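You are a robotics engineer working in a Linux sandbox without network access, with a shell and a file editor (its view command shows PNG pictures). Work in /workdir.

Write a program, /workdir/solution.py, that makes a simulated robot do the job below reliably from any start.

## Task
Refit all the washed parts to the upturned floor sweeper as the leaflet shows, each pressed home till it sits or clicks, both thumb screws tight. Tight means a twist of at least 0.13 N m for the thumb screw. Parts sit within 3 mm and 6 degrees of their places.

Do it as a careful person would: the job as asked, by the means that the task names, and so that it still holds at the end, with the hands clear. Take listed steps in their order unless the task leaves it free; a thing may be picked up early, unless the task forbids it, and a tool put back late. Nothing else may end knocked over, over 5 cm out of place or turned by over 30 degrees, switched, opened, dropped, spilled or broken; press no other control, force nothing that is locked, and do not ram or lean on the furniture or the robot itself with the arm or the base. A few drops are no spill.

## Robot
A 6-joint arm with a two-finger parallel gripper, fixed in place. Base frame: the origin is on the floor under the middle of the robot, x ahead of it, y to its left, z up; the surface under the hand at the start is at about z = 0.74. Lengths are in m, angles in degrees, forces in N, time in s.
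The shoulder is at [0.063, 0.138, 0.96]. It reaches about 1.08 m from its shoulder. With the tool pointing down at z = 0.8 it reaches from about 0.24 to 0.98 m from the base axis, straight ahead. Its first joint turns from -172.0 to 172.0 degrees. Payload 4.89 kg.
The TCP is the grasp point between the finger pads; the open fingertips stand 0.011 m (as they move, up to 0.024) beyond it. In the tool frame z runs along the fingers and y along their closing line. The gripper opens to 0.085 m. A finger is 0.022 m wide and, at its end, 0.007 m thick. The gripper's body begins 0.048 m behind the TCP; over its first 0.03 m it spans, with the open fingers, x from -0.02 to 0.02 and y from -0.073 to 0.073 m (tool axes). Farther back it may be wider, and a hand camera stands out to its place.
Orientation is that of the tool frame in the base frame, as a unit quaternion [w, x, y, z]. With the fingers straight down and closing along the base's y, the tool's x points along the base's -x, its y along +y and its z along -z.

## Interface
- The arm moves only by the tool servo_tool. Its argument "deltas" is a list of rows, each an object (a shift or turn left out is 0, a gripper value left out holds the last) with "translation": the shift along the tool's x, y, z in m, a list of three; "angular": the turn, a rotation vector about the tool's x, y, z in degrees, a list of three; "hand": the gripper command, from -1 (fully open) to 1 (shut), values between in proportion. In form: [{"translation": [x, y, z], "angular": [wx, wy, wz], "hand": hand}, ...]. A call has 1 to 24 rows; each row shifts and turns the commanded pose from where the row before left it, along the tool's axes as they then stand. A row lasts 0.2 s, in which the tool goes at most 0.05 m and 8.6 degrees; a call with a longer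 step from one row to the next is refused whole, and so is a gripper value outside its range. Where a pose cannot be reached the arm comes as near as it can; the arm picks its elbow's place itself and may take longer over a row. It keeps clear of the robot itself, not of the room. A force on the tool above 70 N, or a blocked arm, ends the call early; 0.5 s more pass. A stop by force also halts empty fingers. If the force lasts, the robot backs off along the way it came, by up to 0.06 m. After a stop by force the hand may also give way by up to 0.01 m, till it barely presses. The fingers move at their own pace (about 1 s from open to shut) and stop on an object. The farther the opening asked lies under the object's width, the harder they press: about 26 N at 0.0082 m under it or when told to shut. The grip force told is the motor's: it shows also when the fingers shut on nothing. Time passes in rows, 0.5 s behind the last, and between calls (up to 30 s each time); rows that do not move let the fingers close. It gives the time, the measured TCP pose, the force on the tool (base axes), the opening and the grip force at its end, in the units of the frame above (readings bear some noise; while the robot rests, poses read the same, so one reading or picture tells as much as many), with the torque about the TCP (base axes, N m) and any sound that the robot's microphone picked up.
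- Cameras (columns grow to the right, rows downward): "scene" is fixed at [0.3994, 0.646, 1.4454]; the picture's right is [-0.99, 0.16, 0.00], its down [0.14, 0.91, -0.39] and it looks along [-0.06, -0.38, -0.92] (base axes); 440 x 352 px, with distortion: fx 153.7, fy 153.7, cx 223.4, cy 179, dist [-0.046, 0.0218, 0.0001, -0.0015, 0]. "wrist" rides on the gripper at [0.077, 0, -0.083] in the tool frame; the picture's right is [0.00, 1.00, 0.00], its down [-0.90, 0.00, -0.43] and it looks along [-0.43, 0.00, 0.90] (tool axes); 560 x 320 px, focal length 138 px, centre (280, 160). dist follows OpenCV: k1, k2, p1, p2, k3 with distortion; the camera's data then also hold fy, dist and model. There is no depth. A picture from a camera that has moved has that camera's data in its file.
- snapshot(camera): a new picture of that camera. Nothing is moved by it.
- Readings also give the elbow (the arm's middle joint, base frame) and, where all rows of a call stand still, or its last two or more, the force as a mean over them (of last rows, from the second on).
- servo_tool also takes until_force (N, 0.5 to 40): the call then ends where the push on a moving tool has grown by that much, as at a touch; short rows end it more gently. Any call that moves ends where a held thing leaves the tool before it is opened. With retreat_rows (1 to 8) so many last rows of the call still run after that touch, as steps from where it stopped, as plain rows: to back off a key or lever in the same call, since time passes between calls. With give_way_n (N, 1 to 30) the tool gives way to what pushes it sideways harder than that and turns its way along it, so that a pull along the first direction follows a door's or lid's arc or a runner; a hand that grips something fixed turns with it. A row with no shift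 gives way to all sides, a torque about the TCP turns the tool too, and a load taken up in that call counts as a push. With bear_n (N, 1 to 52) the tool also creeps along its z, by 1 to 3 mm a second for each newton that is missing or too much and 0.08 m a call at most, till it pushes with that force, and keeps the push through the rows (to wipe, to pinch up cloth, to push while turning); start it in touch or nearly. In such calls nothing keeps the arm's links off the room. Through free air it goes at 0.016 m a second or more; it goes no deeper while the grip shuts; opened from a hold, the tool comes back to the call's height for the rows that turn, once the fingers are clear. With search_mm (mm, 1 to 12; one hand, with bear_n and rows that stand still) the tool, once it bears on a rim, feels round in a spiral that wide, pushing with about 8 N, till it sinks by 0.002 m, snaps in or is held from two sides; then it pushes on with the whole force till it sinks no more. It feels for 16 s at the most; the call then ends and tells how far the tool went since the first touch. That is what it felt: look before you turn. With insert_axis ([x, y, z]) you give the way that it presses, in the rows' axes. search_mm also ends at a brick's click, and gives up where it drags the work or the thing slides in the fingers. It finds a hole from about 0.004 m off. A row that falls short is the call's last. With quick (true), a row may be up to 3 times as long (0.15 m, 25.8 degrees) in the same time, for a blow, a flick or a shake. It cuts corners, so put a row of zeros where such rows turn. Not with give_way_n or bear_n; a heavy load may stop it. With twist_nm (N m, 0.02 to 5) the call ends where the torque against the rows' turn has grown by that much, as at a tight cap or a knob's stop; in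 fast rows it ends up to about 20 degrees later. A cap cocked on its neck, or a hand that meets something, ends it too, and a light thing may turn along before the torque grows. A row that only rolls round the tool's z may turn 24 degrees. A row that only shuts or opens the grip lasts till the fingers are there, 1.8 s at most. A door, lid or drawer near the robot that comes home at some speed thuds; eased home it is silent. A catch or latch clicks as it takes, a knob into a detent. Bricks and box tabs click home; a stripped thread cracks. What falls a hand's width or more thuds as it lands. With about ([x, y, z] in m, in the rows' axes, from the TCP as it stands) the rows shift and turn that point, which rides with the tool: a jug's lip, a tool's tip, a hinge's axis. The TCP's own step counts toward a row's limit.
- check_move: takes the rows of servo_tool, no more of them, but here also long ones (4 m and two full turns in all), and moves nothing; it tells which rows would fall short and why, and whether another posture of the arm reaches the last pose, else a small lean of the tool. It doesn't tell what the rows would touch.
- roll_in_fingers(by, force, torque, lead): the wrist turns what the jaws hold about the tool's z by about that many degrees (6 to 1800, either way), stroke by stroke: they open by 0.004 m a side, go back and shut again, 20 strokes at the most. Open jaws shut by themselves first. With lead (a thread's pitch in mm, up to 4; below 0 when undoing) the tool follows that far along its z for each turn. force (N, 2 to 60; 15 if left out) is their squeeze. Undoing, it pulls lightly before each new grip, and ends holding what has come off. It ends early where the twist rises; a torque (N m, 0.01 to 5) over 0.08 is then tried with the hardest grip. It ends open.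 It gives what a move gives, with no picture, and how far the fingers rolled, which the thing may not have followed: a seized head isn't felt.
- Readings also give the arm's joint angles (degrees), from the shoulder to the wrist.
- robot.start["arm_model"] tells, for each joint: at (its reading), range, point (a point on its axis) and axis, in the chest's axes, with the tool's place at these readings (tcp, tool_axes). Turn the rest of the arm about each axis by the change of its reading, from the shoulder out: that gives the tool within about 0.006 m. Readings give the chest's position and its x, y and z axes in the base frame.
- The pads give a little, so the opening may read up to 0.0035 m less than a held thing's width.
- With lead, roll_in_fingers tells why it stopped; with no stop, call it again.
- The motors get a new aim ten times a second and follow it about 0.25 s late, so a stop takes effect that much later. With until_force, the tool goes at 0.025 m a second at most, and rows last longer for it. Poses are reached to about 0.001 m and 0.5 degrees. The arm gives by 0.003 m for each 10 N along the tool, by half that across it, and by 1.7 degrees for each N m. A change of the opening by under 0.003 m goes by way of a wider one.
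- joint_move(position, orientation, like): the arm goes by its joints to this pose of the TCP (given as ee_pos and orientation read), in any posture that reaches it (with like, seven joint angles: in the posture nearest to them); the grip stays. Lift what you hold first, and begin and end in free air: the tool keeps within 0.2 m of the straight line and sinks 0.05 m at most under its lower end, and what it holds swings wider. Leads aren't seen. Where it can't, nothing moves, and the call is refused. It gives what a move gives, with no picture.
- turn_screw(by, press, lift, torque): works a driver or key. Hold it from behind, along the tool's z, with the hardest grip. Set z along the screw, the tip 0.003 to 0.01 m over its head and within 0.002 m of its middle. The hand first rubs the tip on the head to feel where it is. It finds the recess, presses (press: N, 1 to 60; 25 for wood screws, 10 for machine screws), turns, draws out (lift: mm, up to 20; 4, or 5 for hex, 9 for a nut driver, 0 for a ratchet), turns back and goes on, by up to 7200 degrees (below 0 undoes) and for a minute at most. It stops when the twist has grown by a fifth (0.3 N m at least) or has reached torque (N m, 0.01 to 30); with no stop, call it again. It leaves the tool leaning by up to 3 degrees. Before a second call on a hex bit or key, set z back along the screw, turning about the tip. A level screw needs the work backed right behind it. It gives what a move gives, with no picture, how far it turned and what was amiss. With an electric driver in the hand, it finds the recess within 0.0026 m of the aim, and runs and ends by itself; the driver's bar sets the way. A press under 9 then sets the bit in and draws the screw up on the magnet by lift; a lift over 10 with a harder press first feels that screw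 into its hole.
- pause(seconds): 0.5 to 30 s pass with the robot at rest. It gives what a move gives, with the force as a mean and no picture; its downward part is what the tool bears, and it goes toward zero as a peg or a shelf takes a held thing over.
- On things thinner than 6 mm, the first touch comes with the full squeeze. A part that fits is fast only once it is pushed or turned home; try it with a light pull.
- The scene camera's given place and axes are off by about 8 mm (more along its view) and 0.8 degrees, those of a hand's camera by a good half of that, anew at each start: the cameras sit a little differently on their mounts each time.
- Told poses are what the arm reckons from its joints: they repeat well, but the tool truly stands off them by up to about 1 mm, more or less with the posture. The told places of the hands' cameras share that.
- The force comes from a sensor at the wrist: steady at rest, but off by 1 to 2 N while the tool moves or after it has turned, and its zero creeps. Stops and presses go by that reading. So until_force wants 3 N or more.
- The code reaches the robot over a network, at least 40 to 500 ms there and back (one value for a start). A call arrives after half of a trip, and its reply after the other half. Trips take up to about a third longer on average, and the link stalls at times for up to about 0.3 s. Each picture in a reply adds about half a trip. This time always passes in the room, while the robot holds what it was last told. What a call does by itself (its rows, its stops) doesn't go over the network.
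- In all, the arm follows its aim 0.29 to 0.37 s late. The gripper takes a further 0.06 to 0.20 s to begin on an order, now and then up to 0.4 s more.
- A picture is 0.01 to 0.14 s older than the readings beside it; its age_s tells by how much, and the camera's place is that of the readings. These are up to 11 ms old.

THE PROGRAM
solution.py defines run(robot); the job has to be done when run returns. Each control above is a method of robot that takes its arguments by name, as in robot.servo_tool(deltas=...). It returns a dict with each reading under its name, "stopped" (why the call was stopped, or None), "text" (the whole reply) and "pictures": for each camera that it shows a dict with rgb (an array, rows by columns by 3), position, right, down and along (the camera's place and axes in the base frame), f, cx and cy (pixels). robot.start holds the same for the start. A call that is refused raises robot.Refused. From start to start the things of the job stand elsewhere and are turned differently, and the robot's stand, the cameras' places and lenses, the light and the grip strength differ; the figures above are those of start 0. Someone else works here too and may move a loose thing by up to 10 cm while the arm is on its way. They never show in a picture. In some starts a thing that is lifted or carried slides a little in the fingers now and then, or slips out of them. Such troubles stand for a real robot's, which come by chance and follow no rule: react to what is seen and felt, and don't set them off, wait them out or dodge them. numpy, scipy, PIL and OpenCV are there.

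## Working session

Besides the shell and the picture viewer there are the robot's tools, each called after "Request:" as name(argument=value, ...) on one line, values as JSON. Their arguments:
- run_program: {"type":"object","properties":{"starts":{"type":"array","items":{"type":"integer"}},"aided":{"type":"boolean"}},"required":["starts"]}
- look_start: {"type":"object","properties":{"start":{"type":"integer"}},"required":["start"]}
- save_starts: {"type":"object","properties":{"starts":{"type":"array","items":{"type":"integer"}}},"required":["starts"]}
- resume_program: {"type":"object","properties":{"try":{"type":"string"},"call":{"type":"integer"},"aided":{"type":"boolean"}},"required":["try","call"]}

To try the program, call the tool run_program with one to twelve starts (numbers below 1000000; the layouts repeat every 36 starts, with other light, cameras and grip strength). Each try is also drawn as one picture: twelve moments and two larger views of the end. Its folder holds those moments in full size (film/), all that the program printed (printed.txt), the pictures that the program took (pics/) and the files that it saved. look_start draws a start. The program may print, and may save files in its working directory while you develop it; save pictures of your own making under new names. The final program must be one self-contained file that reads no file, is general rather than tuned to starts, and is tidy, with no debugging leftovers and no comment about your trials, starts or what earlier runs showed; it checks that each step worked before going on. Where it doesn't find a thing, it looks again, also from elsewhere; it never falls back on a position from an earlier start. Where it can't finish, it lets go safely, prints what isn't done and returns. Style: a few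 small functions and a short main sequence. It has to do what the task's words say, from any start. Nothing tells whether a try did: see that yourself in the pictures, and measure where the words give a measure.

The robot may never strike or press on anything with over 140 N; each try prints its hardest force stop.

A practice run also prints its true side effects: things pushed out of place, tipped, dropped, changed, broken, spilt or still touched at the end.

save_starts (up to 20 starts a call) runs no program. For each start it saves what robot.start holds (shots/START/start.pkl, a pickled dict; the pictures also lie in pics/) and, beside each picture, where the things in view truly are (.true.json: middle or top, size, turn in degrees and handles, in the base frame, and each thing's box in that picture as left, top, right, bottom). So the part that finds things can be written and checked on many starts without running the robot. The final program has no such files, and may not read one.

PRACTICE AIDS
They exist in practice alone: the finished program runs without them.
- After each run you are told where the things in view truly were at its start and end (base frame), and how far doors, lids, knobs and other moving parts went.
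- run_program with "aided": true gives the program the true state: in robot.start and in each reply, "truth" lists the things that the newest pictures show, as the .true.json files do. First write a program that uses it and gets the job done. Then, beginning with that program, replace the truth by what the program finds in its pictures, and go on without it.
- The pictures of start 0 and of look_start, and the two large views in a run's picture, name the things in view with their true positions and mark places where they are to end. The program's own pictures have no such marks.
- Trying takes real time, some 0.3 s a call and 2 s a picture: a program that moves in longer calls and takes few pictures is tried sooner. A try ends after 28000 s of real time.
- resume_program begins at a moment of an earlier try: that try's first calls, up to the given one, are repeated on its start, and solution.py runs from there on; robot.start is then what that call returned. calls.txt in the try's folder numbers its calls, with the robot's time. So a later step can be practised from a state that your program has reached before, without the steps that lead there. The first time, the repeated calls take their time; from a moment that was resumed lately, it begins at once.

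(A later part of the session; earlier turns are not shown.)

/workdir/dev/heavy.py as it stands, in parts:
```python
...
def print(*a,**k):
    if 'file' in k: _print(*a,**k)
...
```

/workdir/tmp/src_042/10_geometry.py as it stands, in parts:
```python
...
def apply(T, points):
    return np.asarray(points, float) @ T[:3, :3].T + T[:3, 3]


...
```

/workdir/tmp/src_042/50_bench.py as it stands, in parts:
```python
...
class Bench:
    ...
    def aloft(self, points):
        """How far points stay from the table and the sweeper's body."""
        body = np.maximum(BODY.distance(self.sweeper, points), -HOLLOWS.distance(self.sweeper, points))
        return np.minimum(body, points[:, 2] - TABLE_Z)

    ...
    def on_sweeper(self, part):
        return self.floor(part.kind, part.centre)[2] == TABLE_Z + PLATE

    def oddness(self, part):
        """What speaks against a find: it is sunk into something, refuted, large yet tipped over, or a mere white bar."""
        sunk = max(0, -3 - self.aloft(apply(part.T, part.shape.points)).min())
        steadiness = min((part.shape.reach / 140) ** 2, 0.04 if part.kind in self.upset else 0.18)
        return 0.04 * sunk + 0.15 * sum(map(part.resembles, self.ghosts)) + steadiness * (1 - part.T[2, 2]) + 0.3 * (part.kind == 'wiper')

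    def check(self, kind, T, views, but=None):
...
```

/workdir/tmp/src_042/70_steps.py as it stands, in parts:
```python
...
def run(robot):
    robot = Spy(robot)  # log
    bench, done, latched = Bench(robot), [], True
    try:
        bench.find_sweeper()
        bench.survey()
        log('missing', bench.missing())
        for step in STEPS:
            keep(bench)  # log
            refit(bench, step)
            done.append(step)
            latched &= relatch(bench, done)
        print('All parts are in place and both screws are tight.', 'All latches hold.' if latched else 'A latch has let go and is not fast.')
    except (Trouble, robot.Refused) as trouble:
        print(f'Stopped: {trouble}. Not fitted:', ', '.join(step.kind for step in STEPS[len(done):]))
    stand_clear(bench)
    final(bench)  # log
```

```bash
cd /workdir && cat > tmp/e.py <<'P'
from dev.sub import *
sub('50_bench.py','''        """What speaks against a find: it is sunk into something, refuted, large yet tipped over, or a mere white bar."""
        sunk = max(0, -3 - self.aloft(apply(part.T, part.shape.points)).min())
        steadiness = min((part.shape.reach / 140) ** 2, 0.04 if part.kind in self.upset else 0.18)
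        return 0.04 * sunk + 0.15 * sum(map(part.resembles, self.ghosts)) + steadiness * (1 - part.T[2, 2]) + 0.3 * (part.kind == 'wiper')
''','''        """What speaks against a find: it is sunk into something, refuted, large yet tipped over, astray or a mere white bar."""
        sunk = max(0, -3 - self.aloft(apply(part.T, part.shape.points)).min())
        tipped = (1 - part.T[2, 2]) * min((part.shape.reach / 140) ** 2, 0.04 if part.kind in self.upset else 0.18)
        astray = part.kind not in self.upset and self.on_sweeper(part)
        return 0.04 * sunk + 0.15 * sum(map(part.resembles, self.ghosts)) + tipped + 0.5 * astray + 0.3 * (part.kind == 'wiper')
''')
sub('70_steps.py',"except (Trouble, robot.Refused) as trouble:\n        print(f'Stopped","except Exception as trouble:\n        print(f'Stopped")
P
./py tmp/e.py; ./py dev/t_survey.py 0 '043*'; cat src/10_geometry.py src/30_vision.py
```

```text
043_start123 20 []                    LOW brush 0.93 wiper 0.96 wheel 1.00 FALSE wiper 0.60 wiper 0.60 wiper 0.59
# ---------------------------------------------------------------- poses

def pose(x=0.0, y=0.0, z=0.0, rx=0.0, ry=0.0, rz=0.0):
    """A 4 x 4 pose from a shift (mm) and a rotation vector (degrees)."""
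    T = np.eye(4)
    T[:3, :3] = cv2.Rodrigues(np.radians([rx, ry, rz], dtype=float))[0]
    T[:3, 3] = x, y, z
    return T


def inv(T):
    return np.linalg.inv(T)


def apply(T, points):
    return np.asarray(points, float) @ T[:3, :3].T + T[:3, 3]


def shifted(T, x=0.0, y=0.0, z=0.0):
    return pose(x, y, z) @ T


def swing(a, b):
    """The rotation vector of the least turn from direction a to direction b."""
    axis = np.cross(a, b)
    return unit(axis) * np.degrees(np.arctan2(norm(axis), np.dot(a, b)))


def turn_of(T):
    return Rotation.from_matrix(T[:3, :3]).as_rotvec(degrees=True)


def yaw_of(T):
    return np.degrees(np.arctan2(T[1, 0], T[0, 0]))


def wrap(angle, period=360.0):
    return (angle + period / 2) % period - period / 2


def norm(v):
    return np.linalg.norm(v, axis=-1)


def unit(v):
    return v / np.maximum(norm(v), 1e-12)[..., None]


# ---------------------------------------------------------------- shapes

def prism(outline, lo, hi, colour, axis=2):
    """A convex outline drawn out along an axis: (near face, far face, colour)."""
    ends = [np.insert(np.array(outline, float), axis, at, axis=1) for at in (lo, hi)]
    return ends[0], ends[1], colour


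def box(w, d, lo, hi, colour, x=0.0, y=0.0):
    return prism([(x + i * w / 2, y + j * d / 2) for i, j in ((1, 1), (-1, 1), (-1, -1), (1, -1))], lo, hi, colour)


def block(w, d, lo, hi, cut, colour):
    """A box with its upright edges cut off."""
    half = [(w / 2, cut - d / 2), (w / 2, d / 2 - cut), (w / 2 - cut, d / 2), (cut - w / 2, d / 2)]
    return prism(half + [(-x, -y) for x, y in half], lo, hi, colour)


def arc(radius, a=0.0, b=0.0, half=False):
    t = np.linspace(0, np.pi, 13) if half else np.linspace(0, 2 * np.pi, 24 if radius < 50 else 96, endpoint=False)
    return np.c_[a + radius * np.cos(t), b + radius * np.sin(t)]


def moved(T, solid):
    return apply(T, solid[0]), apply(T, solid[1]), solid[2]


class Shape:
    """A union of coloured prisms, with points spread along the edges of all but the first `blunt` ones."""

    def __init__(self, *solids, spacing=2.0, most=99, blunt=0, holed=False):
        self.prisms, self.holed = solids, holed
        self.solids = [np.vstack(s[:2]) for s in solids]
        self.corners = np.vstack(self.solids)
        self.colours = np.array([COLOURS.index(s[2]) for s in solids])
        self.middle = np.average([s.mean(0) for s in self.solids], 0, [ConvexHull(s).volume for s in self.solids])
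        self.radius, self.reach = norm(self.corners).max(), norm(self.corners - self.middle).max()
        planes, self.first, edges = [], [], []
        for near, far, _ in solids:
            up = unit(far[0] - near[0])
            sides = unit(np.cross(np.roll(near, -1, 0) - near, up))
            sides *= np.sign(sides[0] @ (near[0] - near.mean(0)))
            self.first.append(len(planes))
            planes += [(*n, n @ p) for n, p in [(-up, near[0]), (up, far[0]), *zip(sides, near)]]
            for i, side in enumerate(sides):
                j = (i + 1) % len(sides)
                for a, b, other in ((near[i], near[j], -up), (far[i], far[j], up), (near[i], far[i], sides[i - 1])):
                    count = min(max(1, int(norm(b - a) / spacing) - 1), most) * (len(self.first) > blunt)
                    edges += [(a + (b - a) * (k + 1) / (count + 1), unit(b - a), side, other) for k in range(count)]
        self.planes = np.array(planes)
        self.points, self.tangents, self.face_a, self.face_b = np.array(edges).transpose(1, 0, 2)

    def cast(self, T, rays):
        """Depth, colour and face at which camera rays meet the shape, whose pose before the camera is T."""
        normals = self.planes[:, :3] @ T[:3, :3].T
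        slope = rays @ normals.T + 1e-12
        depth = (self.planes[:, 3] + normals @ T[:3, 3]) / slope
        enter = np.maximum.reduceat(np.where(slope < 0, depth, 0), self.first, axis=1)
        leave = np.minimum.reduceat(np.where(slope > 0, depth, FAR), self.first, axis=1)
        hit = np.where(enter < leave, enter, FAR)
        nearest = hit.min(1)
        faces = self.planes[(depth == nearest[:, None]).argmax(1), :3]
        return nearest, np.where(nearest < FAR, self.colours[hit.argmin(1)], -1), faces

    def screen(self, T, rays):
        """The depth beyond which the shape hides things; the black of a holed shape hides nothing."""
        depth, colours, _ = self.cast(T, rays)
        return np.where(self.holed & (colours == COLOURS.index('black')), FAR, depth)

    def distance(self, T, points):
        """A lower bound for each point's distance from the shape at pose T; below 0 inside."""
        over = apply(inv(T), points) @ self.planes[:, :3].T - self.planes[:, 3]
        return np.maximum.reduceat(over, self.first, axis=-1).min(-1)

    def settled(self, T, floor):
        """The pose in which the shape comes to rest on a level floor when it is let go at T."""
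        faces, down = ConvexHull(self.corners - self.middle).equations, -T[2, :3]
        for _ in range(4):
            down = faces[(faces[:, :3] @ down / faces[:, 3]).argmin(), :3]
        centre = apply(T, self.middle)
        T = pose(*centre, *swing(T[:3, :3] @ down, (0, 0, -1))) @ pose(*-centre) @ T
        return shifted(T, z=floor - apply(T, self.corners)[:, 2].min())


def tip_depth(opening):
    """How far the fingertips stand beyond the TCP at this opening."""
    return np.sqrt(57.15 ** 2 - (opening / 2 - 5.4) ** 2) - 32.8


@lru_cache(maxsize=None)
def hand_shape(opening):
    tip, half = tip_depth(opening), opening / 2
    finger = [(half, tip), (half + 7, tip), (half + 15, tip - 17), (half + 15, tip - 38), (half, tip - 38)]
    knuckle = [(half, tip - 17), (half + 15, tip - 17), (half + 35, tip - 38), (half, tip - 44)]
    link = [(half + 35, tip - 38), (75, -70), (0, -70), (half - 2, tip - 44)]
    return Shape(box(76, 150, -90, -46, 'black'), *[
        prism([(s * y, z) for y, z in outline], -width / 2, width / 2, 'black', 0)
        for s in SIDES for outline, width in ((finger, 22), (knuckle, 27), (link, 40))], spacing=6.0)
# ---------------------------------------------------------------- pictures

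def grid(*axes):
    return np.stack(np.meshgrid(*axes, indexing='ij'), -1).reshape(-1, len(axes)).astype(float)


def sample(image, pixels, outside=0.0, method=cv2.INTER_LINEAR):
    where = pixels.reshape(-1, pixels.shape[-2], 2).astype(np.float32)
    values = cv2.remap(image, where, None, method, borderValue=(outside,) * 4)
    return values.reshape(pixels.shape[:-1] + image.shape[2:])


@lru_cache(maxsize=None)
def colour_table():
    """For each of 64 x 64 x 64 shades, the chance that it is each of the colours."""
    shades = grid(*[np.arange(1.5, 256, 4)] * 3)
    lines = [np.vstack([np.linspace(a, b, 40) for a, b in zip(ramp, ramp[1:])]) for ramp in RAMPS.values()]
    off = np.stack([cKDTree(line).query(shades)[0] for line in lines], 1)
    odds = (1 + (off / (5 + 0.06 * shades.max(1, keepdims=True))) ** 2) ** -3
    chances = odds / (odds.sum(1, keepdims=True) + 0.002)
    dark_light = np.c_[105 - shades.mean(1), shades.mean(1) - 45].clip(0, 30) / 30
    return np.c_[chances, chances[:, [COLOURS.index('steel')]] * dark_light].astype(np.float32)


def edge_field(image, faint):
    """The edge at each pixel as a complex number: its angle is twice the edge's, its size up to 1 for a plain edge."""
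    squares = (cv2.Sobel(image, -1, 1, 0) + 1j * cv2.Sobel(image, -1, 0, 1)) ** 2
    return squares.sum(2) / (cv2.dilate(abs(squares).sum(2), np.ones((3, 3))) + faint ** 2)


def sketch(shape, T, rays, width):
    """The depths, colours and edge field of a shape, whose pose before the camera is T, along rows of so many rays."""
    depth, colours, faces = shape.cast(T, rays)
    image = np.c_[faces, np.cos(2 * colours), np.sin(2 * colours)] * (colours >= 0)[:, None]
    return depth, colours, edge_field(cv2.GaussianBlur(image.astype(np.float32).reshape(-1, width, 5), (3, 3), 0.7), 1.2).ravel()


class Lens:
    """What is learnt about a camera: how it sits on its mount, and its colour cast."""

    def __init__(self):
        self.mount, self.tint = np.eye(4), np.ones(3)


class View:
    """A picture with the camera's pose and the hand's."""

    def __init__(self, picture, lens, tool=None, opening=85.0):
        self.rgb, self.lens, self.tool = picture['rgb'], lens, tool
        self.hand = hand_shape(round(opening))
        self.told = np.eye(4)
        axes = np.array([picture['right'], picture['down'], picture['along']]).T
        self.told[:3, :3] = Rotation.from_matrix(axes).as_matrix()
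        self.told[:3, 3] = 1000 * np.array(picture['position'])
        self.f, self.centre = picture['f'], np.array([picture['cx'], picture['cy']]) - 0.5
        self.dist = picture.get('dist', (0, 0))
        self.smooth = cv2.GaussianBlur(self.rgb.astype(np.float32), (0, 0), 0.7)

    @property
    def camera(self):
        return self.told @ self.lens.mount

    @cached_property
    def edges(self):
        return edge_field(np.log(self.smooth + 15), 1.0)

    def pixels(self, points):
        """Where points, given before the camera, lie in the picture."""
        q = points[..., :2] / np.maximum(points[..., 2:], 1.0)
        if self.dist[0]:
            r2 = (q ** 2).sum(-1, keepdims=True)
            q = q * (1 + self.dist[0] * r2 + self.dist[1] * r2 ** 2)
        return q * self.f + self.centre

    def project(self, points):
        return self.pixels(apply(inv(self.camera), points))

    def rays(self, pixels):
        return np.c_[(pixels - self.centre) / self.f, np.ones(len(pixels))]

    def inside(self, pixels, margin=3):
        return ((pixels > margin) & (pixels < np.array(self.rgb.shape[1::-1]) - 1 - margin)).all(-1)

    def chances(self, values):
        """The chance of each colour for these pixel values."""
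        return colour_table()[(values / (4 * self.lens.tint)).astype(int).clip(0, 63) @ (4096, 64, 1)]

    def covered(self, things=(), colour=None):
        """The mask of pixels covered by the hand and by these (shape, pose) pairs, or by their pieces of one colour."""
        mask = np.zeros(self.rgb.shape[:2], np.uint8)
        for shape, T in list(things) + ([] if self.tool is None else [(self.hand, self.tool)]):
            local = inv(self.camera) @ T
            for corners, own in zip(shape.solids, shape.colours):
                q = self.pixels(in_front(apply(local, corners))).round().astype(np.int32)
                if len(q) and colour in (None, own):
                    cv2.fillConvexPoly(mask, cv2.convexHull(q), 1)
        return cv2.dilate(mask, np.ones((5, 5))) > 0


def in_front(corners, near=10.0):
    """The corners of a convex solid once all that lies behind the camera is cut off."""
    front, back = corners[corners[:, 2] > near], corners[corners[:, 2] <= near, None]
    cuts = front + (back - front) * (front[:, 2:] - near) / (front - back)[..., 2:]
    return np.vstack([front, cuts.reshape(-1, 3)])


# ---------------------------------------------------------------- fitting shapes to their edges

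def visible_edges(shape, T, view, others):
    """The shape's edge points that show in the view, their pixels and normals, and the colours and faces on both sides."""
    local = inv(view.camera) @ T
    points, to_eye = apply(local, shape.points), inv(local)[:3, 3] - shape.points
    front_a, front_b = (shape.face_a * to_eye).sum(1) > 0, (shape.face_b * to_eye).sum(1) > 0
    pixels = view.pixels(points)
    index = np.flatnonzero((front_a | front_b) & (points[:, 2] > 20) & view.inside(pixels))
    points, pixels = points[index], pixels[index]
    along = unit(view.pixels(points + 0.1 * shape.tangents[index] @ local[:3, :3].T) - pixels)
    normals = along[:, ::-1] * (1, -1)
    casts = [shape.cast(local, view.rays(pixels + s * 0.2 * normals)) for s in SIDES]
    _, colours, faces = (np.stack(both, 1) for both in zip(*casts))
    rise = np.diff(faces @ T[2, :3])[:, 0]
    keep = np.flatnonzero(((colours[:, 0] != colours[:, 1]) | (abs(rise) > 0.7) & (colours[:, 0] >= 0))
                          & (shape.cast(local, view.rays(pixels))[0] > points[:, 2] - 0.1))
    for (other, place, slack), s in product([(view.hand, view.tool, 15)] + [(*o, -3) for o in others], SIDES):
        depth = other.screen(inv(view.camera) @ place, view.rays(pixels[keep] + s * 2.5 * normals[keep]))
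        keep = keep[depth > points[keep, 2] + slack]
    return shape.points[index[keep]], pixels[keep], normals[keep], colours[keep], rise[keep]


def measure_edges(shape, T, view, others, reach):
    """Where the edges truly lie: the points, their normals and pixels in the picture, and how clearly each shows."""
    points, pixels, normals, colours, rise = visible_edges(shape, T, view, others)
    if not len(points):
        return points, normals, pixels, rise
    steps = np.arange(-reach - 2, reach + 2.01, 0.5)
    line = pixels[:, None] + normals[:, None] * steps[:, None]
    across = normals[:, None, ::-1] * (1, -1)
    profile = sum(sample(view.smooth, line + k * across, method=cv2.INTER_CUBIC) for k in (-0.8, 0, 0.8)) / 3
    by_hue = np.isin(colours, [COLOURS.index('white'), COLOURS.index('yellow')]).all(1) & (colours[:, 0] != colours[:, 1])
    signal = profile - by_hue[:, None, None] * profile[..., :1]
    slope, rows = norm(signal[:, 5:-3] - signal[:, 3:-5]), np.arange(len(points))
    chances = view.chances(profile)
    first, second = (chances[rows, :, c] * (c >= 0)[:, None] for c in colours.T)
    change = np.maximum(first[:, :-8] - first[:, 8:], second[:, 8:] - second[:, :-8])
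    crease, black = colours[:, :1] == colours[:, 1:], colours == COLOURS.index('black')
    lighter = np.where(crease, rise[:, None], -np.diff(1.0 * black)) * (profile[:, 6:-2] - profile[:, 2:-6]).sum(2) > 0
    own = np.where(crease, np.sqrt(first[:, :-8] * second[:, 8:]), np.where(black[:, :1], first[:, :-8], second[:, 8:]))
    score = np.maximum(~crease * change, 0.6 * lighter * own) * slope / (slope + 8)
    score = score[:, 1:-1] * (slope[:, 1:-1] >= slope[:, 2:]) * (slope[:, 1:-1] > slope[:, :-2])
    at = (score / (1 + 0.5 * (steps[5:-5] / reach) ** 2)).argmax(1)
    before, peak, after = slope[rows, at], slope[rows, at + 1], slope[rows, at + 2]
    shift = steps[5:-5][at] + (0.25 * (before - after) / np.minimum(before - 2 * peak + after, -1e-6)).clip(-0.5, 0.5)
    return points, normals, pixels + normals * shift[:, None], score[rows, at].clip(0, 1)


def fit_edges(shape, T, views, slack, reaches, others=(), pivot=None, lens=None):
    """Refine a pose, and the mount of `lens` if given; gives the pose and the share of edges that bear it out.

    `slack` says how far the pose may shift along and turn about the axes of `pivot`.
    """
    x = np.zeros(6 if lens is None else 12)
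    pivot = pose(*apply(T, shape.middle)) if pivot is None else pivot
    mount = views[0].lens.mount

    def placed(x):
        if lens is not None:
            lens.mount = mount @ pose(*10 * x[6:])
        return pivot @ pose(*x[:6] * slack) @ inv(pivot) @ T

    def misses(x):
        P = placed(x)
        return np.concatenate([((v.project(apply(P, p)) - q) * n).sum(1) for v, (p, n, q, _) in zip(views, seen)])

    for reach in reaches:
        seen = [measure_edges(shape, placed(x), view, others, reach) for view in views]
        clear = np.concatenate([edges[3] for edges in seen])
        slopes = np.stack([misses(x + 0.005 * e) - misses(x - 0.005 * e) for e in np.eye(len(x))], 1) * 100
        miss = misses(x)
        for scale in reach * np.array([0.6, 0.4, 0.3, 0.2, 0.2, 0.2]):
            weighted = slopes.T * clear ** 2 / (1 + (miss / scale) ** 2)
            step = np.linalg.solve(weighted @ slopes + np.eye(len(x)), -weighted @ miss - x)
            x, miss = x + step, miss + slopes @ step
    return placed(x), ((abs(miss) < 0.7) & (clear > 0.15)).sum() / (len(miss) + 5)
```

```bash
cd /workdir && ./final.sh; rm -rf tmp/src_044; cp -r src tmp/src_044; cp solution.py tmp/solution_044.py; diff tmp/solution_042.py solution.py
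```

```text
1497 lines, longest 146
932c932
<         """What speaks against a find: it is sunk into something, refuted, large yet tipped over, or a mere white bar."""
---
>         """What speaks against a find: it is sunk into something, refuted, large yet tipped over, astray or a mere white bar."""
934,935c934,936
<         steadiness = min((part.shape.reach / 140) ** 2, 0.04 if part.kind in self.upset else 0.18)
<         return 0.04 * sunk + 0.15 * sum(map(part.resembles, self.ghosts)) + steadiness * (1 - part.T[2, 2]) + 0.3 * (part.kind == 'wiper')
---
>         tipped = (1 - part.T[2, 2]) * min((part.shape.reach / 140) ** 2, 0.04 if part.kind in self.upset else 0.18)
>         astray = part.kind not in self.upset and self.on_sweeper(part)
>         return 0.04 * sunk + 0.15 * sum(map(part.resembles, self.ghosts)) + tipped + 0.5 * astray + 0.3 * (part.kind == 'wiper')
1494c1495
<     except (Trouble, robot.Refused) as trouble:
---
>     except Exception as trouble:
```

Request:
run_program(starts=[126,127,128,129,130,131,132,133,134,135,136,137])

```text
start 126: the program ran to its end; ended at 1545 s after 479 calls; force stops 0; side effects: none; picture: runs/044_start126/film.png
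truly, at the start (base frame, m): floor sweeper body middle [0.424, 0.455, 0.776], turned 45.0 degrees; roller bearing middle [0.201, 0.831, 0.754], turned -20.0 degrees; roller bearing middle [0.251, 0.925, 0.754], turned -22.0 degrees; brush roller middle [0.149, 0.618, 0.762], turned -50.0 degrees; battery pack middle [0.307, 0.84, 0.758], turned 111.0 degrees; battery cover middle [0.216, 0.662, 0.747], turned -44.0 degrees; pleated filter middle [0.714, 0.384, 0.757], turned -50.0 degrees; pleated filter middle [0.096, 0.78, 0.757], turned -169.0 degrees; wheel unit middle [0.803, 0.466, 0.769], turned 165.0 degrees; corner brush middle [0.447, 0.912, 0.751], turned 161.0 degrees; thumb screw middle [-0.018, 0.716, 0.756], turned 68.0 degrees; wheel unit middle [0.657, 0.424, 0.769], turned -45.0 degrees; corner brush middle [0.812, 0.364, 0.751], turned -131.0 degrees; thumb screw middle [0.315, 0.649, 0.756], turned 20.0 degrees; roller guard middle [0.581, 0.197, 0.753], turned 148.0 degrees; wiper strip middle [0.788, 0.127, 0.753], turned 150.0 degrees
truly, at the end (base frame, m): floor sweeper body middle [0.424, 0.456, 0.776], turned 45.0 degrees; roller bearing middle [0.357, 0.411, 0.786], turned -135.0 degrees; brush roller middle [0.412, 0.467, 0.79], turned -135.0 degrees; battery cover middle [0.467, 0.411, 0.809], turned -135.0 degrees; wheel unit middle [0.496, 0.55, 0.804], turned 45.0 degrees; corner brush middle [0.56, 0.446, 0.813], turned 163.0 degrees; thumb screw middle [0.513, 0.457, 0.809], turned 93.0 degrees; wheel unit middle [0.329, 0.384, 0.804], turned -135.0 degrees; corner brush middle [0.433, 0.319, 0.813], turned -75.0 degrees; thumb screw middle [0.422, 0.367, 0.809], turned -9.0 degrees; roller guard middle [0.413, 0.467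, 0.807], turned -135.0 degrees; wiper strip middle [0.379, 0.5, 0.807], turned -135.0 degrees; front caster middle [0.509, 0.37, 0.811], turned -135.0 degrees; dust cup middle [0.352, 0.528, 0.792], turned 45.0 degrees; dust cup lid middle [0.352, 0.528, 0.818], turned -135.0 degrees; leaflet middle [0.642, 0.68, 0.873], turned -40.0 degrees
All parts are in place and both screws are tight. All latches hold.

start 127: the program ran to its end; ended at 1371 s after 445 calls; force stops 0; side effects: none; picture: runs/044_start127/film.png
truly, at the start (base frame, m): floor sweeper body middle [0.359, 0.485, 0.776], turned -47.0 degrees; roller bearing middle [0.277, 0.889, 0.754], turned 169.0 degrees; roller bearing middle [0.285, 0.766, 0.754], turned -159.0 degrees; brush roller middle [0.092, 0.603, 0.762], turned -44.0 degrees; battery pack middle [0.16, 0.912, 0.758], turned -116.0 degrees; battery cover middle [0.131, 0.661, 0.747], turned -45.0 degrees; pleated filter middle [0.859, 0.392, 0.757], turned 85.0 degrees; pleated filter middle [0.057, 0.829, 0.757], turned -49.0 degrees; wheel unit middle [0.613, 0.403, 0.769], turned -93.0 degrees; corner brush middle [-0.031, 0.761, 0.751], turned -102.0 degrees; thumb screw middle [0.204, 0.704, 0.756], turned -161.0 degrees; wheel unit middle [0.752, 0.437, 0.769], turned -8.0 degrees; corner brush middle [0.791, 0.291, 0.751], turned -159.0 degrees; thumb screw middle [0.225, 0.649, 0.756], turned -59.0 degrees; roller guard middle [0.51, 0.141, 0.753], turned -48.0 degrees; wiper strip middle [0.528, 0.26, 0.753], turned -45.0 degrees
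truly, at the end (base frame, m): floor sweeper body middle [0.358, 0.483, 0.776], turned -47.0 degrees; brush roller middle [0.371, 0.495, 0.79], turned -47.0 degrees; battery cover middle [0.313, 0.441, 0.809], turned -47.0 degrees; wheel unit middle [0.289, 0.58, 0.804], turned -47.0 degrees; corner brush middle [0.222, 0.479, 0.813], turned -170.0 degrees; thumb screw middle [0.357, 0.394, 0.809], turned 130.0 degrees; wheel unit middle [0.451, 0.408, 0.804], turned -47.0 degrees; corner brush middle [0.337, 0.356, 0.813], turned -167.0 degrees; thumb screw middle [0.269, 0.487, 0.809], turned -67.0 degrees; roller guard middle [0.37, 0.494, 0.807], turned 133.0 degrees; wiper strip middle [0.404, 0.526, 0.807], turned 133.0 degrees; front caster middle [0.27, 0.4, 0.811], turned 133.0 degrees; dust cup middle [0.433, 0.553, 0.792], turned -47.0 degrees; dust cup lid middle [0.433, 0.553, 0.818], turned -47.0 degrees; roller holder middle [0.08, 0.59, 0.753], turned -44.0 degrees; leaflet middle [0.513, 0.743, 0.873], turned -43.0 degrees
cup: the fingers missed it
All parts are in place and both screws are tight. All latches hold.

start 128: the program ran to its end; ended at 1373 s after 434 calls; force stops 0; side effects: none; picture: runs/044_start128/film.png
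truly, at the start (base frame, m): floor sweeper body middle [0.368, 0.475, 0.776], turned -41.0 degrees; roller bearing middle [0.346, 0.961, 0.754], turned -171.0 degrees; roller bearing middle [0.215, 0.839, 0.754], turned 173.0 degrees; brush roller middle [0.13, 0.976, 0.757], turned 74.0 degrees; battery pack middle [0.298, 0.717, 0.758], turned -43.0 degrees; battery cover middle [0.154, 0.678, 0.747], turned -48.0 degrees; pleated filter middle [0.587, 0.345, 0.757], turned -101.0 degrees; pleated filter middle [0.048, 0.796, 0.757], turned -49.0 degrees; wheel unit middle [0.8, 0.248, 0.769], turned 46.0 degrees; corner brush middle [0.156, 0.806, 0.751], turned -44.0 degrees; thumb screw middle [-0.02, 0.776, 0.756], turned 16.0 degrees; wheel unit middle [0.582, 0.08, 0.769], turned 160.0 degrees; corner brush middle [0.676, 0.409, 0.751], turned 78.0 degrees; thumb screw middle [0.089, 0.507, 0.756], turned -64.0 degrees; roller guard middle [0.478, 0.186, 0.753], turned -48.0 degrees; wiper strip middle [0.533, 0.266, 0.753], turned -37.0 degrees
truly, at the end (base frame, m): floor sweeper body middle [0.366, 0.475, 0.776], turned -41.0 degrees; brush roller middle [0.377, 0.486, 0.79], turned -41.0 degrees; battery cover middle [0.325, 0.428, 0.809], turned 138.0 degrees; wheel unit middle [0.465, 0.409, 0.804], turned 139.0 degrees; corner brush middle [0.355, 0.335, 0.813], turned -41.0 degrees; thumb screw middle [0.373, 0.386, 0.809], turned 22.0 degrees; wheel unit middle [0.288, 0.565, 0.804], turned 139.0 degrees; corner brush middle [0.24, 0.45, 0.813], turned 79.0 degrees; thumb screw middle [0.277, 0.471, 0.809], turned -87.0 degrees; roller guard middle [0.377, 0.487, 0.807], turned -41.0 degrees; wiper strip middle [0.408, 0.522, 0.807],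 turned -41.0 degrees; front caster middle [0.286, 0.384, 0.811], turned 138.0 degrees; dust cup middle [0.434, 0.551, 0.792], turned -42.0 degrees; dust cup lid middle [0.434, 0.551, 0.818], turned -41.0 degrees; roller holder middle [0.08, 0.618, 0.753], turned -45.0 degrees
All parts are in place and both screws are tight. All latches hold.

start 129: the program ran to its end; ended at 1303 s after 414 calls; force stops 0; side effects: none; picture: runs/044_start129/film.png
truly, at the start (base frame, m): floor sweeper body middle [0.558, 0.414, 0.776], turned -52.0 degrees; roller bearing middle [0.448, 0.678, 0.754], turned -143.0 degrees; roller bearing middle [0.491, 0.629, 0.754], turned 48.0 degrees; brush roller middle [0.276, 0.556, 0.762], turned -50.0 degrees; battery pack middle [0.487, 0.815, 0.758], turned -35.0 degrees; battery cover middle [0.369, 0.602, 0.747], turned -36.0 degrees; pleated filter middle [0.863, 0.319, 0.757], turned 73.0 degrees; pleated filter middle [0.248, 0.762, 0.757], turned -99.0 degrees; wheel unit middle [0.797, 0.297, 0.769], turned -133.0 degrees; corner brush middle [0.336, 0.9, 0.751], turned -149.0 degrees; thumb screw middle [0.503, 0.689, 0.756], turned -156.0 degrees; wheel unit middle [0.923, 0.419, 0.769], turned 169.0 degrees; corner brush middle [0.939, 0.247, 0.751], turned 64.0 degrees; thumb screw middle [0.346, 0.731, 0.756], turned 62.0 degrees; roller guard middle [0.676, 0.111, 0.753], turned 133.0 degrees; wiper strip middle [0.709, 0.169, 0.753], turned -44.0 degrees
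truly, at the end (base frame, m): floor sweeper body middle [0.559, 0.414, 0.776], turned -52.0 degrees; brush roller middle [0.572, 0.423, 0.79], turned 128.0 degrees; battery cover middle [0.511, 0.376, 0.809], turned -52.0 degrees; wheel unit middle [0.499, 0.517, 0.804], turned -52.0 degrees; corner brush middle [0.527, 0.289, 0.813], turned -171.0 degrees; thumb screw middle [0.55, 0.326, 0.809], turned 136.0 degrees; wheel unit middle [0.645, 0.332, 0.804], turned 128.0 degrees; corner brush middle [0.423, 0.421, 0.813], turned -170.0 degrees; thumb screw middle [0.471, 0.426, 0.809], turned 87.0 degrees; roller guard middle [0.572, 0.424, 0.807], turned 128.0 degrees; wiper strip middle [0.609, 0.453, 0.807], turned -52.0 degrees; front caster middle [0.465, 0.339, 0.811], turned 129.0 degrees; dust cup middle [0.639, 0.478, 0.792], turned -52.0 degrees; dust cup lid middle [0.64, 0.478, 0.818], turned 129.0 degrees; roller holder middle [0.262, 0.545, 0.753], turned -50.0 degrees
All parts are in place and both screws are tight. All latches hold.

start 130: the program ran to its end; ended at 1623 s after 498 calls; force stops 0; side effects: none; picture: runs/044_start130/film.png
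truly, at the start (base frame, m): floor sweeper body middle [0.397, 0.457, 0.776], turned -46.0 degrees; roller bearing middle [0.332, 0.673, 0.754], turned 5.0 degrees; roller bearing middle [0.224, 0.764, 0.754], turned 153.0 degrees; brush roller middle [0.149, 0.594, 0.762], turned -63.0 degrees; battery pack middle [0.323, 0.79, 0.758], turned -175.0 degrees; battery cover middle [0.292, 0.974, 0.747], turned -17.0 degrees; pleated filter middle [0.853, 0.161, 0.757], turned 41.0 degrees; pleated filter middle [0.26, 0.657, 0.757], turned 76.0 degrees; wheel unit middle [0.755, 0.404, 0.769], turned 72.0 degrees; corner brush middle [0.041, 0.811, 0.751], turned -120.0 degrees; thumb screw middle [-0.021, 0.646, 0.756], turned -98.0 degrees; wheel unit middle [0.576, 0.302, 0.769], turned 25.0 degrees; corner brush middle [0.705, 0.335, 0.751], turned -122.0 degrees; thumb screw middle [0.165, 0.752, 0.756], turned 17.0 degrees; roller guard middle [0.524, 0.159, 0.753], turned -38.0 degrees; wiper strip middle [0.562, 0.236, 0.753], turned -47.0 degrees
truly, at the end (base frame, m): floor sweeper body middle [0.397, 0.454, 0.776], turned -46.0 degrees; brush roller middle [0.41, 0.465, 0.79], turned 134.0 degrees; battery cover middle [0.351, 0.411, 0.809], turned -46.0 degrees; wheel unit middle [0.49, 0.38, 0.804], turned 134.0 degrees; corner brush middle [0.377, 0.327, 0.813], turned -167.0 degrees; thumb screw middle [0.308, 0.457, 0.809], turned 176.0 degrees; wheel unit middle [0.327, 0.55, 0.804], turned 134.0 degrees; corner brush middle [0.261, 0.448, 0.813], turned -169.0 degrees; thumb screw middle [0.396, 0.365, 0.809], turned -130.0 degrees; roller guard middle [0.408, 0.465, 0.807], turned 134.0 degrees; wiper strip middle [0.442, 0.498, 0.807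], turned -46.0 degrees; front caster middle [0.309, 0.37, 0.811], turned -46.0 degrees; dust cup middle [0.471, 0.524, 0.792], turned 133.0 degrees; dust cup lid middle [0.471, 0.524, 0.818], turned -47.0 degrees; leaflet middle [0.577, 0.662, 0.873], turned -45.0 degrees; roller holder middle [0.135, 0.587, 0.753], turned -62.0 degrees
guard: it does not sit at its height
All parts are in place and both screws are tight. All latches hold.

start 131: the program ran to its end; ended at 1351 s after 443 calls; force stops 0; side effects: none; picture: runs/044_start131/film.png
truly, at the start (base frame, m): floor sweeper body middle [0.476, 0.526, 0.776], turned -44.0 degrees; roller bearing middle [0.439, 0.754, 0.754], turned -1.0 degrees; roller bearing middle [0.187, 0.945, 0.754], turned 175.0 degrees; brush roller middle [0.199, 0.666, 0.762], turned -45.0 degrees; battery pack middle [0.29, 0.822, 0.758], turned 157.0 degrees; battery cover middle [0.292, 0.711, 0.747], turned -37.0 degrees; pleated filter middle [0.787, 0.472, 0.757], turned 23.0 degrees; pleated filter middle [0.091, 0.76, 0.757], turned 57.0 degrees; wheel unit middle [0.711, 0.259, 0.769], turned 134.0 degrees; corner brush middle [0.343, 0.98, 0.751], turned 99.0 degrees; thumb screw middle [0.12, 0.613, 0.756], turned 118.0 degrees; wheel unit middle [0.747, 0.371, 0.769], turned -169.0 degrees; corner brush middle [0.899, 0.377, 0.751], turned -18.0 degrees; thumb screw middle [0.206, 0.819, 0.756], turned -154.0 degrees; roller guard middle [0.613, 0.202, 0.753], turned -41.0 degrees; wiper strip middle [0.607, 0.315, 0.753], turned -56.0 degrees
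truly, at the end (base frame, m): floor sweeper body middle [0.47, 0.529, 0.776], turned -46.0 degrees; brush roller middle [0.482, 0.54, 0.79], turned 134.0 degrees; battery cover middle [0.425, 0.486, 0.809], turned 134.0 degrees; wheel unit middle [0.4, 0.625, 0.804], turned 134.0 degrees; corner brush middle [0.447, 0.39, 0.813], turned -46.0 degrees; thumb screw middle [0.381, 0.532, 0.809], turned 36.0 degrees; wheel unit middle [0.564, 0.455, 0.804], turned 135.0 degrees; corner brush middle [0.331, 0.511, 0.813], turned -45.0 degrees; thumb screw middle [0.47, 0.44, 0.809], turned -105.0 degrees; roller guard middle [0.482, 0.54, 0.807], turned -46.0 degrees; wiper strip middle [0.515, 0.573, 0.807], turned -46.0 degrees; front caster middle [0.383, 0.445, 0.811], turned -46.0 degrees; dust cup middle [0.543, 0.6, 0.792], turned -46.0 degrees; dust cup lid middle [0.544, 0.6, 0.818], turned -46.0 degrees; roller holder middle [0.187, 0.654, 0.753], turned -46.0 degrees; leaflet middle [0.602, 0.809, 0.873], turned -46.0 degrees
All parts are in place and both screws are tight. All latches hold.

start 132: the program ran to its end; ended at 1695 s after 545 calls; force stops 0; side effects: none; picture: runs/044_start132/film.png
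truly, at the start (base frame, m): floor sweeper body middle [0.532, 0.472, 0.776], turned -43.0 degrees; roller bearing middle [0.384, 0.352, 0.754], turned -141.0 degrees; roller bearing middle [0.52, 0.909, 0.754], turned 28.0 degrees; brush roller middle [0.27, 0.595, 0.762], turned -45.0 degrees; battery pack middle [0.414, 0.7, 0.758], turned -21.0 degrees; battery cover middle [0.152, 0.766, 0.747], turned 53.0 degrees; pleated filter middle [0.86, 0.094, 0.757], turned 3.0 degrees; pleated filter middle [0.268, 0.7, 0.757], turned 53.0 degrees; wheel unit middle [0.835, 0.321, 0.769], turned -44.0 degrees; corner brush middle [0.289, 0.909, 0.751], turned 24.0 degrees; thumb screw middle [0.232, 0.864, 0.756], turned -61.0 degrees; wheel unit middle [0.725, 0.395, 0.769], turned -50.0 degrees; corner brush middle [0.987, 0.266, 0.751], turned 103.0 degrees; thumb screw middle [0.132, 0.596, 0.756], turned 151.0 degrees; roller guard middle [0.664, 0.122, 0.753], turned -43.0 degrees; wiper strip middle [0.917, 0.307, 0.753], turned -122.0 degrees
truly, at the end (base frame, m): floor sweeper body middle [0.532, 0.472, 0.776], turned -43.0 degrees; brush roller middle [0.544, 0.482, 0.79], turned 137.0 degrees; battery cover middle [0.491, 0.427, 0.809], turned -43.0 degrees; wheel unit middle [0.63, 0.404, 0.804], turned -43.0 degrees; corner brush middle [0.397, 0.458, 0.813], turned -165.0 degrees; thumb screw middle [0.537, 0.383, 0.809], turned -136.0 degrees; wheel unit middle [0.456, 0.564, 0.804], turned -43.0 degrees; corner brush middle [0.529, 0.336, 0.813], turned 80.0 degrees; thumb screw middle [0.443, 0.47, 0.809], turned 167.0 degrees; roller guard middle [0.543, 0.484, 0.807], turned -43.0 degrees; wiper strip middle [0.575, 0.518, 0.807], turned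 138.0 degrees; front caster middle [0.45, 0.383, 0.811], turned -43.0 degrees; dust cup middle [0.601, 0.547, 0.792], turned -43.0 degrees; dust cup lid middle [0.602, 0.547, 0.818], turned 137.0 degrees; leaflet middle [0.712, 0.683, 0.873], turned -47.0 degrees; roller holder middle [0.257, 0.583, 0.753], turned -45.0 degrees
cover: the fingers missed it
brush: it did not click
All parts are in place and both screws are tight. All latches hold.

start 133: the program ran to its end; ended at 1300 s after 402 calls; force stops 0; side effects: none; picture: runs/044_start133/film.png
truly, at the start (base frame, m): floor sweeper body middle [0.537, 0.381, 0.776], turned -45.0 degrees; roller bearing middle [0.137, 0.632, 0.754], turned -52.0 degrees; roller bearing middle [0.359, 0.654, 0.754], turned 35.0 degrees; brush roller middle [0.192, 0.691, 0.757], turned 149.0 degrees; battery pack middle [0.43, 0.614, 0.758], turned 40.0 degrees; battery cover middle [0.361, 0.565, 0.747], turned -38.0 degrees; pleated filter middle [0.761, -0.059, 0.757], turned 50.0 degrees; pleated filter middle [0.413, 0.696, 0.757], turned 50.0 degrees; wheel unit middle [0.881, 0.25, 0.769], turned 41.0 degrees; corner brush middle [0.43, 0.825, 0.751], turned -51.0 degrees; thumb screw middle [0.214, 0.443, 0.756], turned 78.0 degrees; wheel unit middle [0.784, 0.316, 0.769], turned 56.0 degrees; corner brush middle [0.897, 0.4, 0.751], turned 26.0 degrees; thumb screw middle [0.243, 0.787, 0.756], turned 93.0 degrees; roller guard middle [0.66, 0.085, 0.753], turned -51.0 degrees; wiper strip middle [0.674, 0.169, 0.753], turned -48.0 degrees
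truly, at the end (base frame, m): floor sweeper body middle [0.536, 0.382, 0.776], turned -45.0 degrees; brush roller middle [0.548, 0.393, 0.79], turned -45.0 degrees; battery cover middle [0.492, 0.338, 0.809], turned -45.0 degrees; wheel unit middle [0.631, 0.31, 0.804], turned 135.0 degrees; corner brush middle [0.397, 0.362, 0.813], turned -46.0 degrees; thumb screw middle [0.447, 0.384, 0.809], turned -92.0 degrees; wheel unit middle [0.465, 0.477, 0.804], turned 135.0 degrees; corner brush middle [0.527, 0.246, 0.813], turned 74.0 degrees; thumb screw middle [0.538, 0.293, 0.809], turned 31.0 degrees; roller guard middle [0.548, 0.393, 0.807], turned -45.0 degrees; wiper strip middle [0.581, 0.426, 0.807], turned -45.0 degrees; front caster middle [0.451, 0.297, 0.811], turned -45.0 degrees; dust cup middle [0.609, 0.454, 0.792], turned -45.0 degrees; dust cup lid middle [0.609, 0.454, 0.818], turned 135.0 degrees; roller holder middle [0.257, 0.512, 0.753], turned -45.0 degrees
All parts are in place and both screws are tight. All latches hold.

start 134: the program ran to its end; ended at 1333 s after 416 calls; force stops 0; side effects: none; picture: runs/044_start134/film.png
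truly, at the start (base frame, m): floor sweeper body middle [0.473, 0.455, 0.776], turned -48.0 degrees; roller bearing middle [0.042, 0.635, 0.754], turned 108.0 degrees; roller bearing middle [0.065, 0.783, 0.754], turned -127.0 degrees; brush roller middle [0.204, 0.601, 0.762], turned -41.0 degrees; battery pack middle [0.228, 0.769, 0.758], turned -28.0 degrees; battery cover middle [0.275, 0.636, 0.747], turned -45.0 degrees; pleated filter middle [0.929, 0.366, 0.757], turned -84.0 degrees; pleated filter middle [0.083, 0.703, 0.757], turned -31.0 degrees; wheel unit middle [0.682, 0.061, 0.769], turned 108.0 degrees; corner brush middle [0.382, 0.799, 0.751], turned -163.0 degrees; thumb screw middle [0.41, 0.665, 0.756], turned 69.0 degrees; wheel unit middle [0.853, 0.412, 0.769], turned 127.0 degrees; corner brush middle [0.745, 0.34, 0.751], turned 173.0 degrees; thumb screw middle [0.348, 0.727, 0.756], turned -3.0 degrees; roller guard middle [0.567, 0.163, 0.753], turned -41.0 degrees; wiper strip middle [0.645, 0.213, 0.753], turned -42.0 degrees
truly, at the end (base frame, m): floor sweeper body middle [0.472, 0.455, 0.776], turned -48.0 degrees; brush roller middle [0.484, 0.465, 0.79], turned 132.0 degrees; battery cover middle [0.424, 0.413, 0.809], turned 131.0 degrees; wheel unit middle [0.405, 0.553, 0.804], turned 131.0 degrees; corner brush middle [0.447, 0.328, 0.813], turned -169.0 degrees; thumb screw middle [0.383, 0.461, 0.809], turned 4.0 degrees; wheel unit middle [0.562, 0.377, 0.804], turned 132.0 degrees; corner brush middle [0.335, 0.454, 0.813], turned -170.0 degrees; thumb screw middle [0.468, 0.366, 0.809], turned 19.0 degrees; roller guard middle [0.484, 0.465, 0.807], turned -48.0 degrees; wiper strip middle [0.519, 0.497, 0.807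], turned -48.0 degrees; front caster middle [0.381, 0.374, 0.811], turned 132.0 degrees; dust cup middle [0.548, 0.523, 0.792], turned -48.0 degrees; dust cup lid middle [0.548, 0.523, 0.818], turned -48.0 degrees; leaflet middle [0.668, 0.664, 0.873], turned -43.0 degrees; roller holder middle [0.192, 0.588, 0.753], turned -41.0 degrees
All parts are in place and both screws are tight. All latches hold.

start 135: the program ran to its end; ended at 1391 s after 428 calls; force stops 0; side effects: none; picture: runs/044_start135/film.png
truly, at the start (base frame, m): floor sweeper body middle [0.431, 0.414, 0.776], turned -46.0 degrees; roller bearing middle [0.13, 0.463, 0.754], turned -127.0 degrees; roller bearing middle [0.37, 0.639, 0.754], turned 20.0 degrees; brush roller middle [0.175, 0.555, 0.762], turned -49.0 degrees; battery pack middle [0.109, 0.795, 0.758], turned -64.0 degrees; battery cover middle [0.212, 0.629, 0.747], turned -49.0 degrees; pleated filter middle [0.815, 0.451, 0.757], turned 154.0 degrees; pleated filter middle [0.091, 0.695, 0.757], turned -134.0 degrees; wheel unit middle [0.79, 0.075, 0.769], turned 29.0 degrees; corner brush middle [0.388, 0.822, 0.751], turned -176.0 degrees; thumb screw middle [0.034, 0.66, 0.756], turned 13.0 degrees; wheel unit middle [0.663, 0.362, 0.769], turned -64.0 degrees; corner brush middle [0.687, 0.0, 0.751], turned -175.0 degrees; thumb screw middle [0.293, 0.671, 0.756], turned 157.0 degrees; roller guard middle [0.53, 0.13, 0.753], turned -53.0 degrees; wiper strip middle [0.773, 0.312, 0.753], turned -80.0 degrees
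truly, at the end (base frame, m): floor sweeper body middle [0.431, 0.415, 0.776], turned -47.0 degrees; brush roller middle [0.444, 0.426, 0.79], turned 133.0 degrees; battery cover middle [0.385, 0.373, 0.809], turned 133.0 degrees; wheel unit middle [0.523, 0.339, 0.804], turned 133.0 degrees; corner brush middle [0.406, 0.276, 0.813], turned -47.0 degrees; thumb screw middle [0.342, 0.419, 0.809], turned -106.0 degrees; wheel unit middle [0.362, 0.512, 0.804], turned -47.0 degrees; corner brush middle [0.291, 0.399, 0.813], turned -47.0 degrees; thumb screw middle [0.429, 0.326, 0.809], turned 110.0 degrees; roller guard middle [0.443, 0.426, 0.807], turned -47.0 degrees; wiper strip middle [0.477, 0.458, 0.807], turned 133.0 degrees; front caster middle [0.343, 0.332, 0.811], turned 133.0 degrees; dust cup middle [0.506, 0.484, 0.792], turned 133.0 degrees; dust cup lid middle [0.505, 0.484, 0.818], turned -47.0 degrees; roller holder middle [0.163, 0.544, 0.753], turned -49.0 degrees; leaflet middle [0.625, 0.667, 0.873], turned -40.0 degrees
cup: something is in the way of the fingers
All parts are in place and both screws are tight. All latches hold.

start 136: the program ran to its end; ended at 1560 s after 492 calls; force stops 0; side effects: none; picture: runs/044_start136/film.png
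truly, at the start (base frame, m): floor sweeper body middle [0.548, 0.412, 0.776], turned -43.0 degrees; roller bearing middle [0.505, 0.719, 0.754], turned 168.0 degrees; roller bearing middle [0.627, 0.822, 0.754], turned 15.0 degrees; brush roller middle [0.309, 0.563, 0.762], turned -45.0 degrees; battery pack middle [0.163, 0.724, 0.758], turned 40.0 degrees; battery cover middle [0.353, 0.619, 0.747], turned -44.0 degrees; pleated filter middle [0.871, 0.124, 0.757], turned -65.0 degrees; pleated filter middle [0.405, 0.783, 0.757], turned 17.0 degrees; wheel unit middle [0.97, 0.318, 0.769], turned 57.0 degrees; corner brush middle [0.565, 0.776, 0.751], turned -175.0 degrees; thumb screw middle [0.29, 0.447, 0.756], turned 116.0 degrees; wheel unit middle [0.773, 0.333, 0.769], turned 46.0 degrees; corner brush middle [1.013, 0.141, 0.751], turned 113.0 degrees; thumb screw middle [0.536, 0.663, 0.756], turned -163.0 degrees; roller guard middle [0.673, 0.129, 0.753], turned -38.0 degrees; wiper strip middle [0.69, 0.212, 0.753], turned -46.0 degrees
truly, at the end (base frame, m): floor sweeper body middle [0.547, 0.412, 0.776], turned -43.0 degrees; brush roller middle [0.559, 0.423, 0.79], turned 137.0 degrees; battery cover middle [0.504, 0.366, 0.809], turned 137.0 degrees; wheel unit middle [0.644, 0.343, 0.804], turned -43.0 degrees; corner brush middle [0.412, 0.399, 0.813], turned -163.0 degrees; thumb screw middle [0.458, 0.411, 0.809], turned 34.0 degrees; wheel unit middle [0.472, 0.504, 0.804], turned 137.0 degrees; corner brush middle [0.534, 0.284, 0.813], turned -163.0 degrees; thumb screw middle [0.552, 0.323, 0.809], turned -103.0 degrees; roller guard middle [0.558, 0.424, 0.807], turned -43.0 degrees; wiper strip middle [0.59, 0.458, 0.807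], turned -43.0 degrees; front caster middle [0.465, 0.324, 0.811], turned 137.0 degrees; dust cup middle [0.617, 0.486, 0.792], turned -43.0 degrees; dust cup lid middle [0.617, 0.486, 0.818], turned 137.0 degrees; roller holder middle [0.296, 0.55, 0.753], turned -45.0 degrees; leaflet middle [0.816, 0.62, 0.873], turned -43.0 degrees
battery: the fingers missed it
All parts are in place and both screws are tight. All latches hold.

start 137: the program ran to its end; ended at 1298 s after 415 calls; force stops 0; side effects: none; picture: runs/044_start137/film.png
truly, at the start (base frame, m): floor sweeper body middle [0.369, 0.482, 0.776], turned -46.0 degrees; roller bearing middle [0.255, 0.785, 0.754], turned 162.0 degrees; roller bearing middle [0.178, 0.775, 0.754], turned -63.0 degrees; brush roller middle [0.079, 0.889, 0.757], turned -31.0 degrees; battery pack middle [0.308, 0.713, 0.758], turned 94.0 degrees; battery cover middle [0.2, 0.672, 0.747], turned -46.0 degrees; pleated filter middle [0.646, 0.239, 0.757], turned -18.0 degrees; pleated filter middle [-0.018, 0.802, 0.757], turned -43.0 degrees; wheel unit middle [0.751, 0.54, 0.769], turned -115.0 degrees; corner brush middle [0.344, 0.973, 0.751], turned -169.0 degrees; thumb screw middle [-0.036, 0.716, 0.756], turned 159.0 degrees; wheel unit middle [0.653, 0.419, 0.769], turned 174.0 degrees; corner brush middle [0.79, 0.429, 0.751], turned -162.0 degrees; thumb screw middle [0.085, 0.529, 0.756], turned 43.0 degrees; roller guard middle [0.482, 0.177, 0.753], turned -38.0 degrees; wiper strip middle [0.723, 0.289, 0.753], turned -80.0 degrees
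truly, at the end (base frame, m): floor sweeper body middle [0.369, 0.484, 0.776], turned -46.0 degrees; brush roller middle [0.38, 0.495, 0.79], turned -46.0 degrees; battery cover middle [0.324, 0.441, 0.809], turned -46.0 degrees; wheel unit middle [0.462, 0.41, 0.804], turned 134.0 degrees; corner brush middle [0.349, 0.356, 0.813], turned -167.0 degrees; thumb screw middle [0.369, 0.395, 0.809], turned 74.0 degrees; wheel unit middle [0.298, 0.58, 0.804], turned 134.0 degrees; corner brush middle [0.229, 0.466, 0.813], turned -46.0 degrees; thumb screw middle [0.28, 0.487, 0.809], turned 113.0 degrees; roller guard middle [0.38, 0.495, 0.807], turned 134.0 degrees; wiper strip middle [0.414, 0.527, 0.807], turned 134.0 degrees; front caster middle [0.282, 0.4, 0.811], turned -46.0 degrees; dust cup middle [0.442, 0.555, 0.792], turned -46.0 degrees; dust cup lid middle [0.442, 0.555, 0.818], turned -46.0 degrees; roller holder middle [0.081, 0.618, 0.753], turned -45.0 degrees
All parts are in place and both screws are tight. All latches hold.
```

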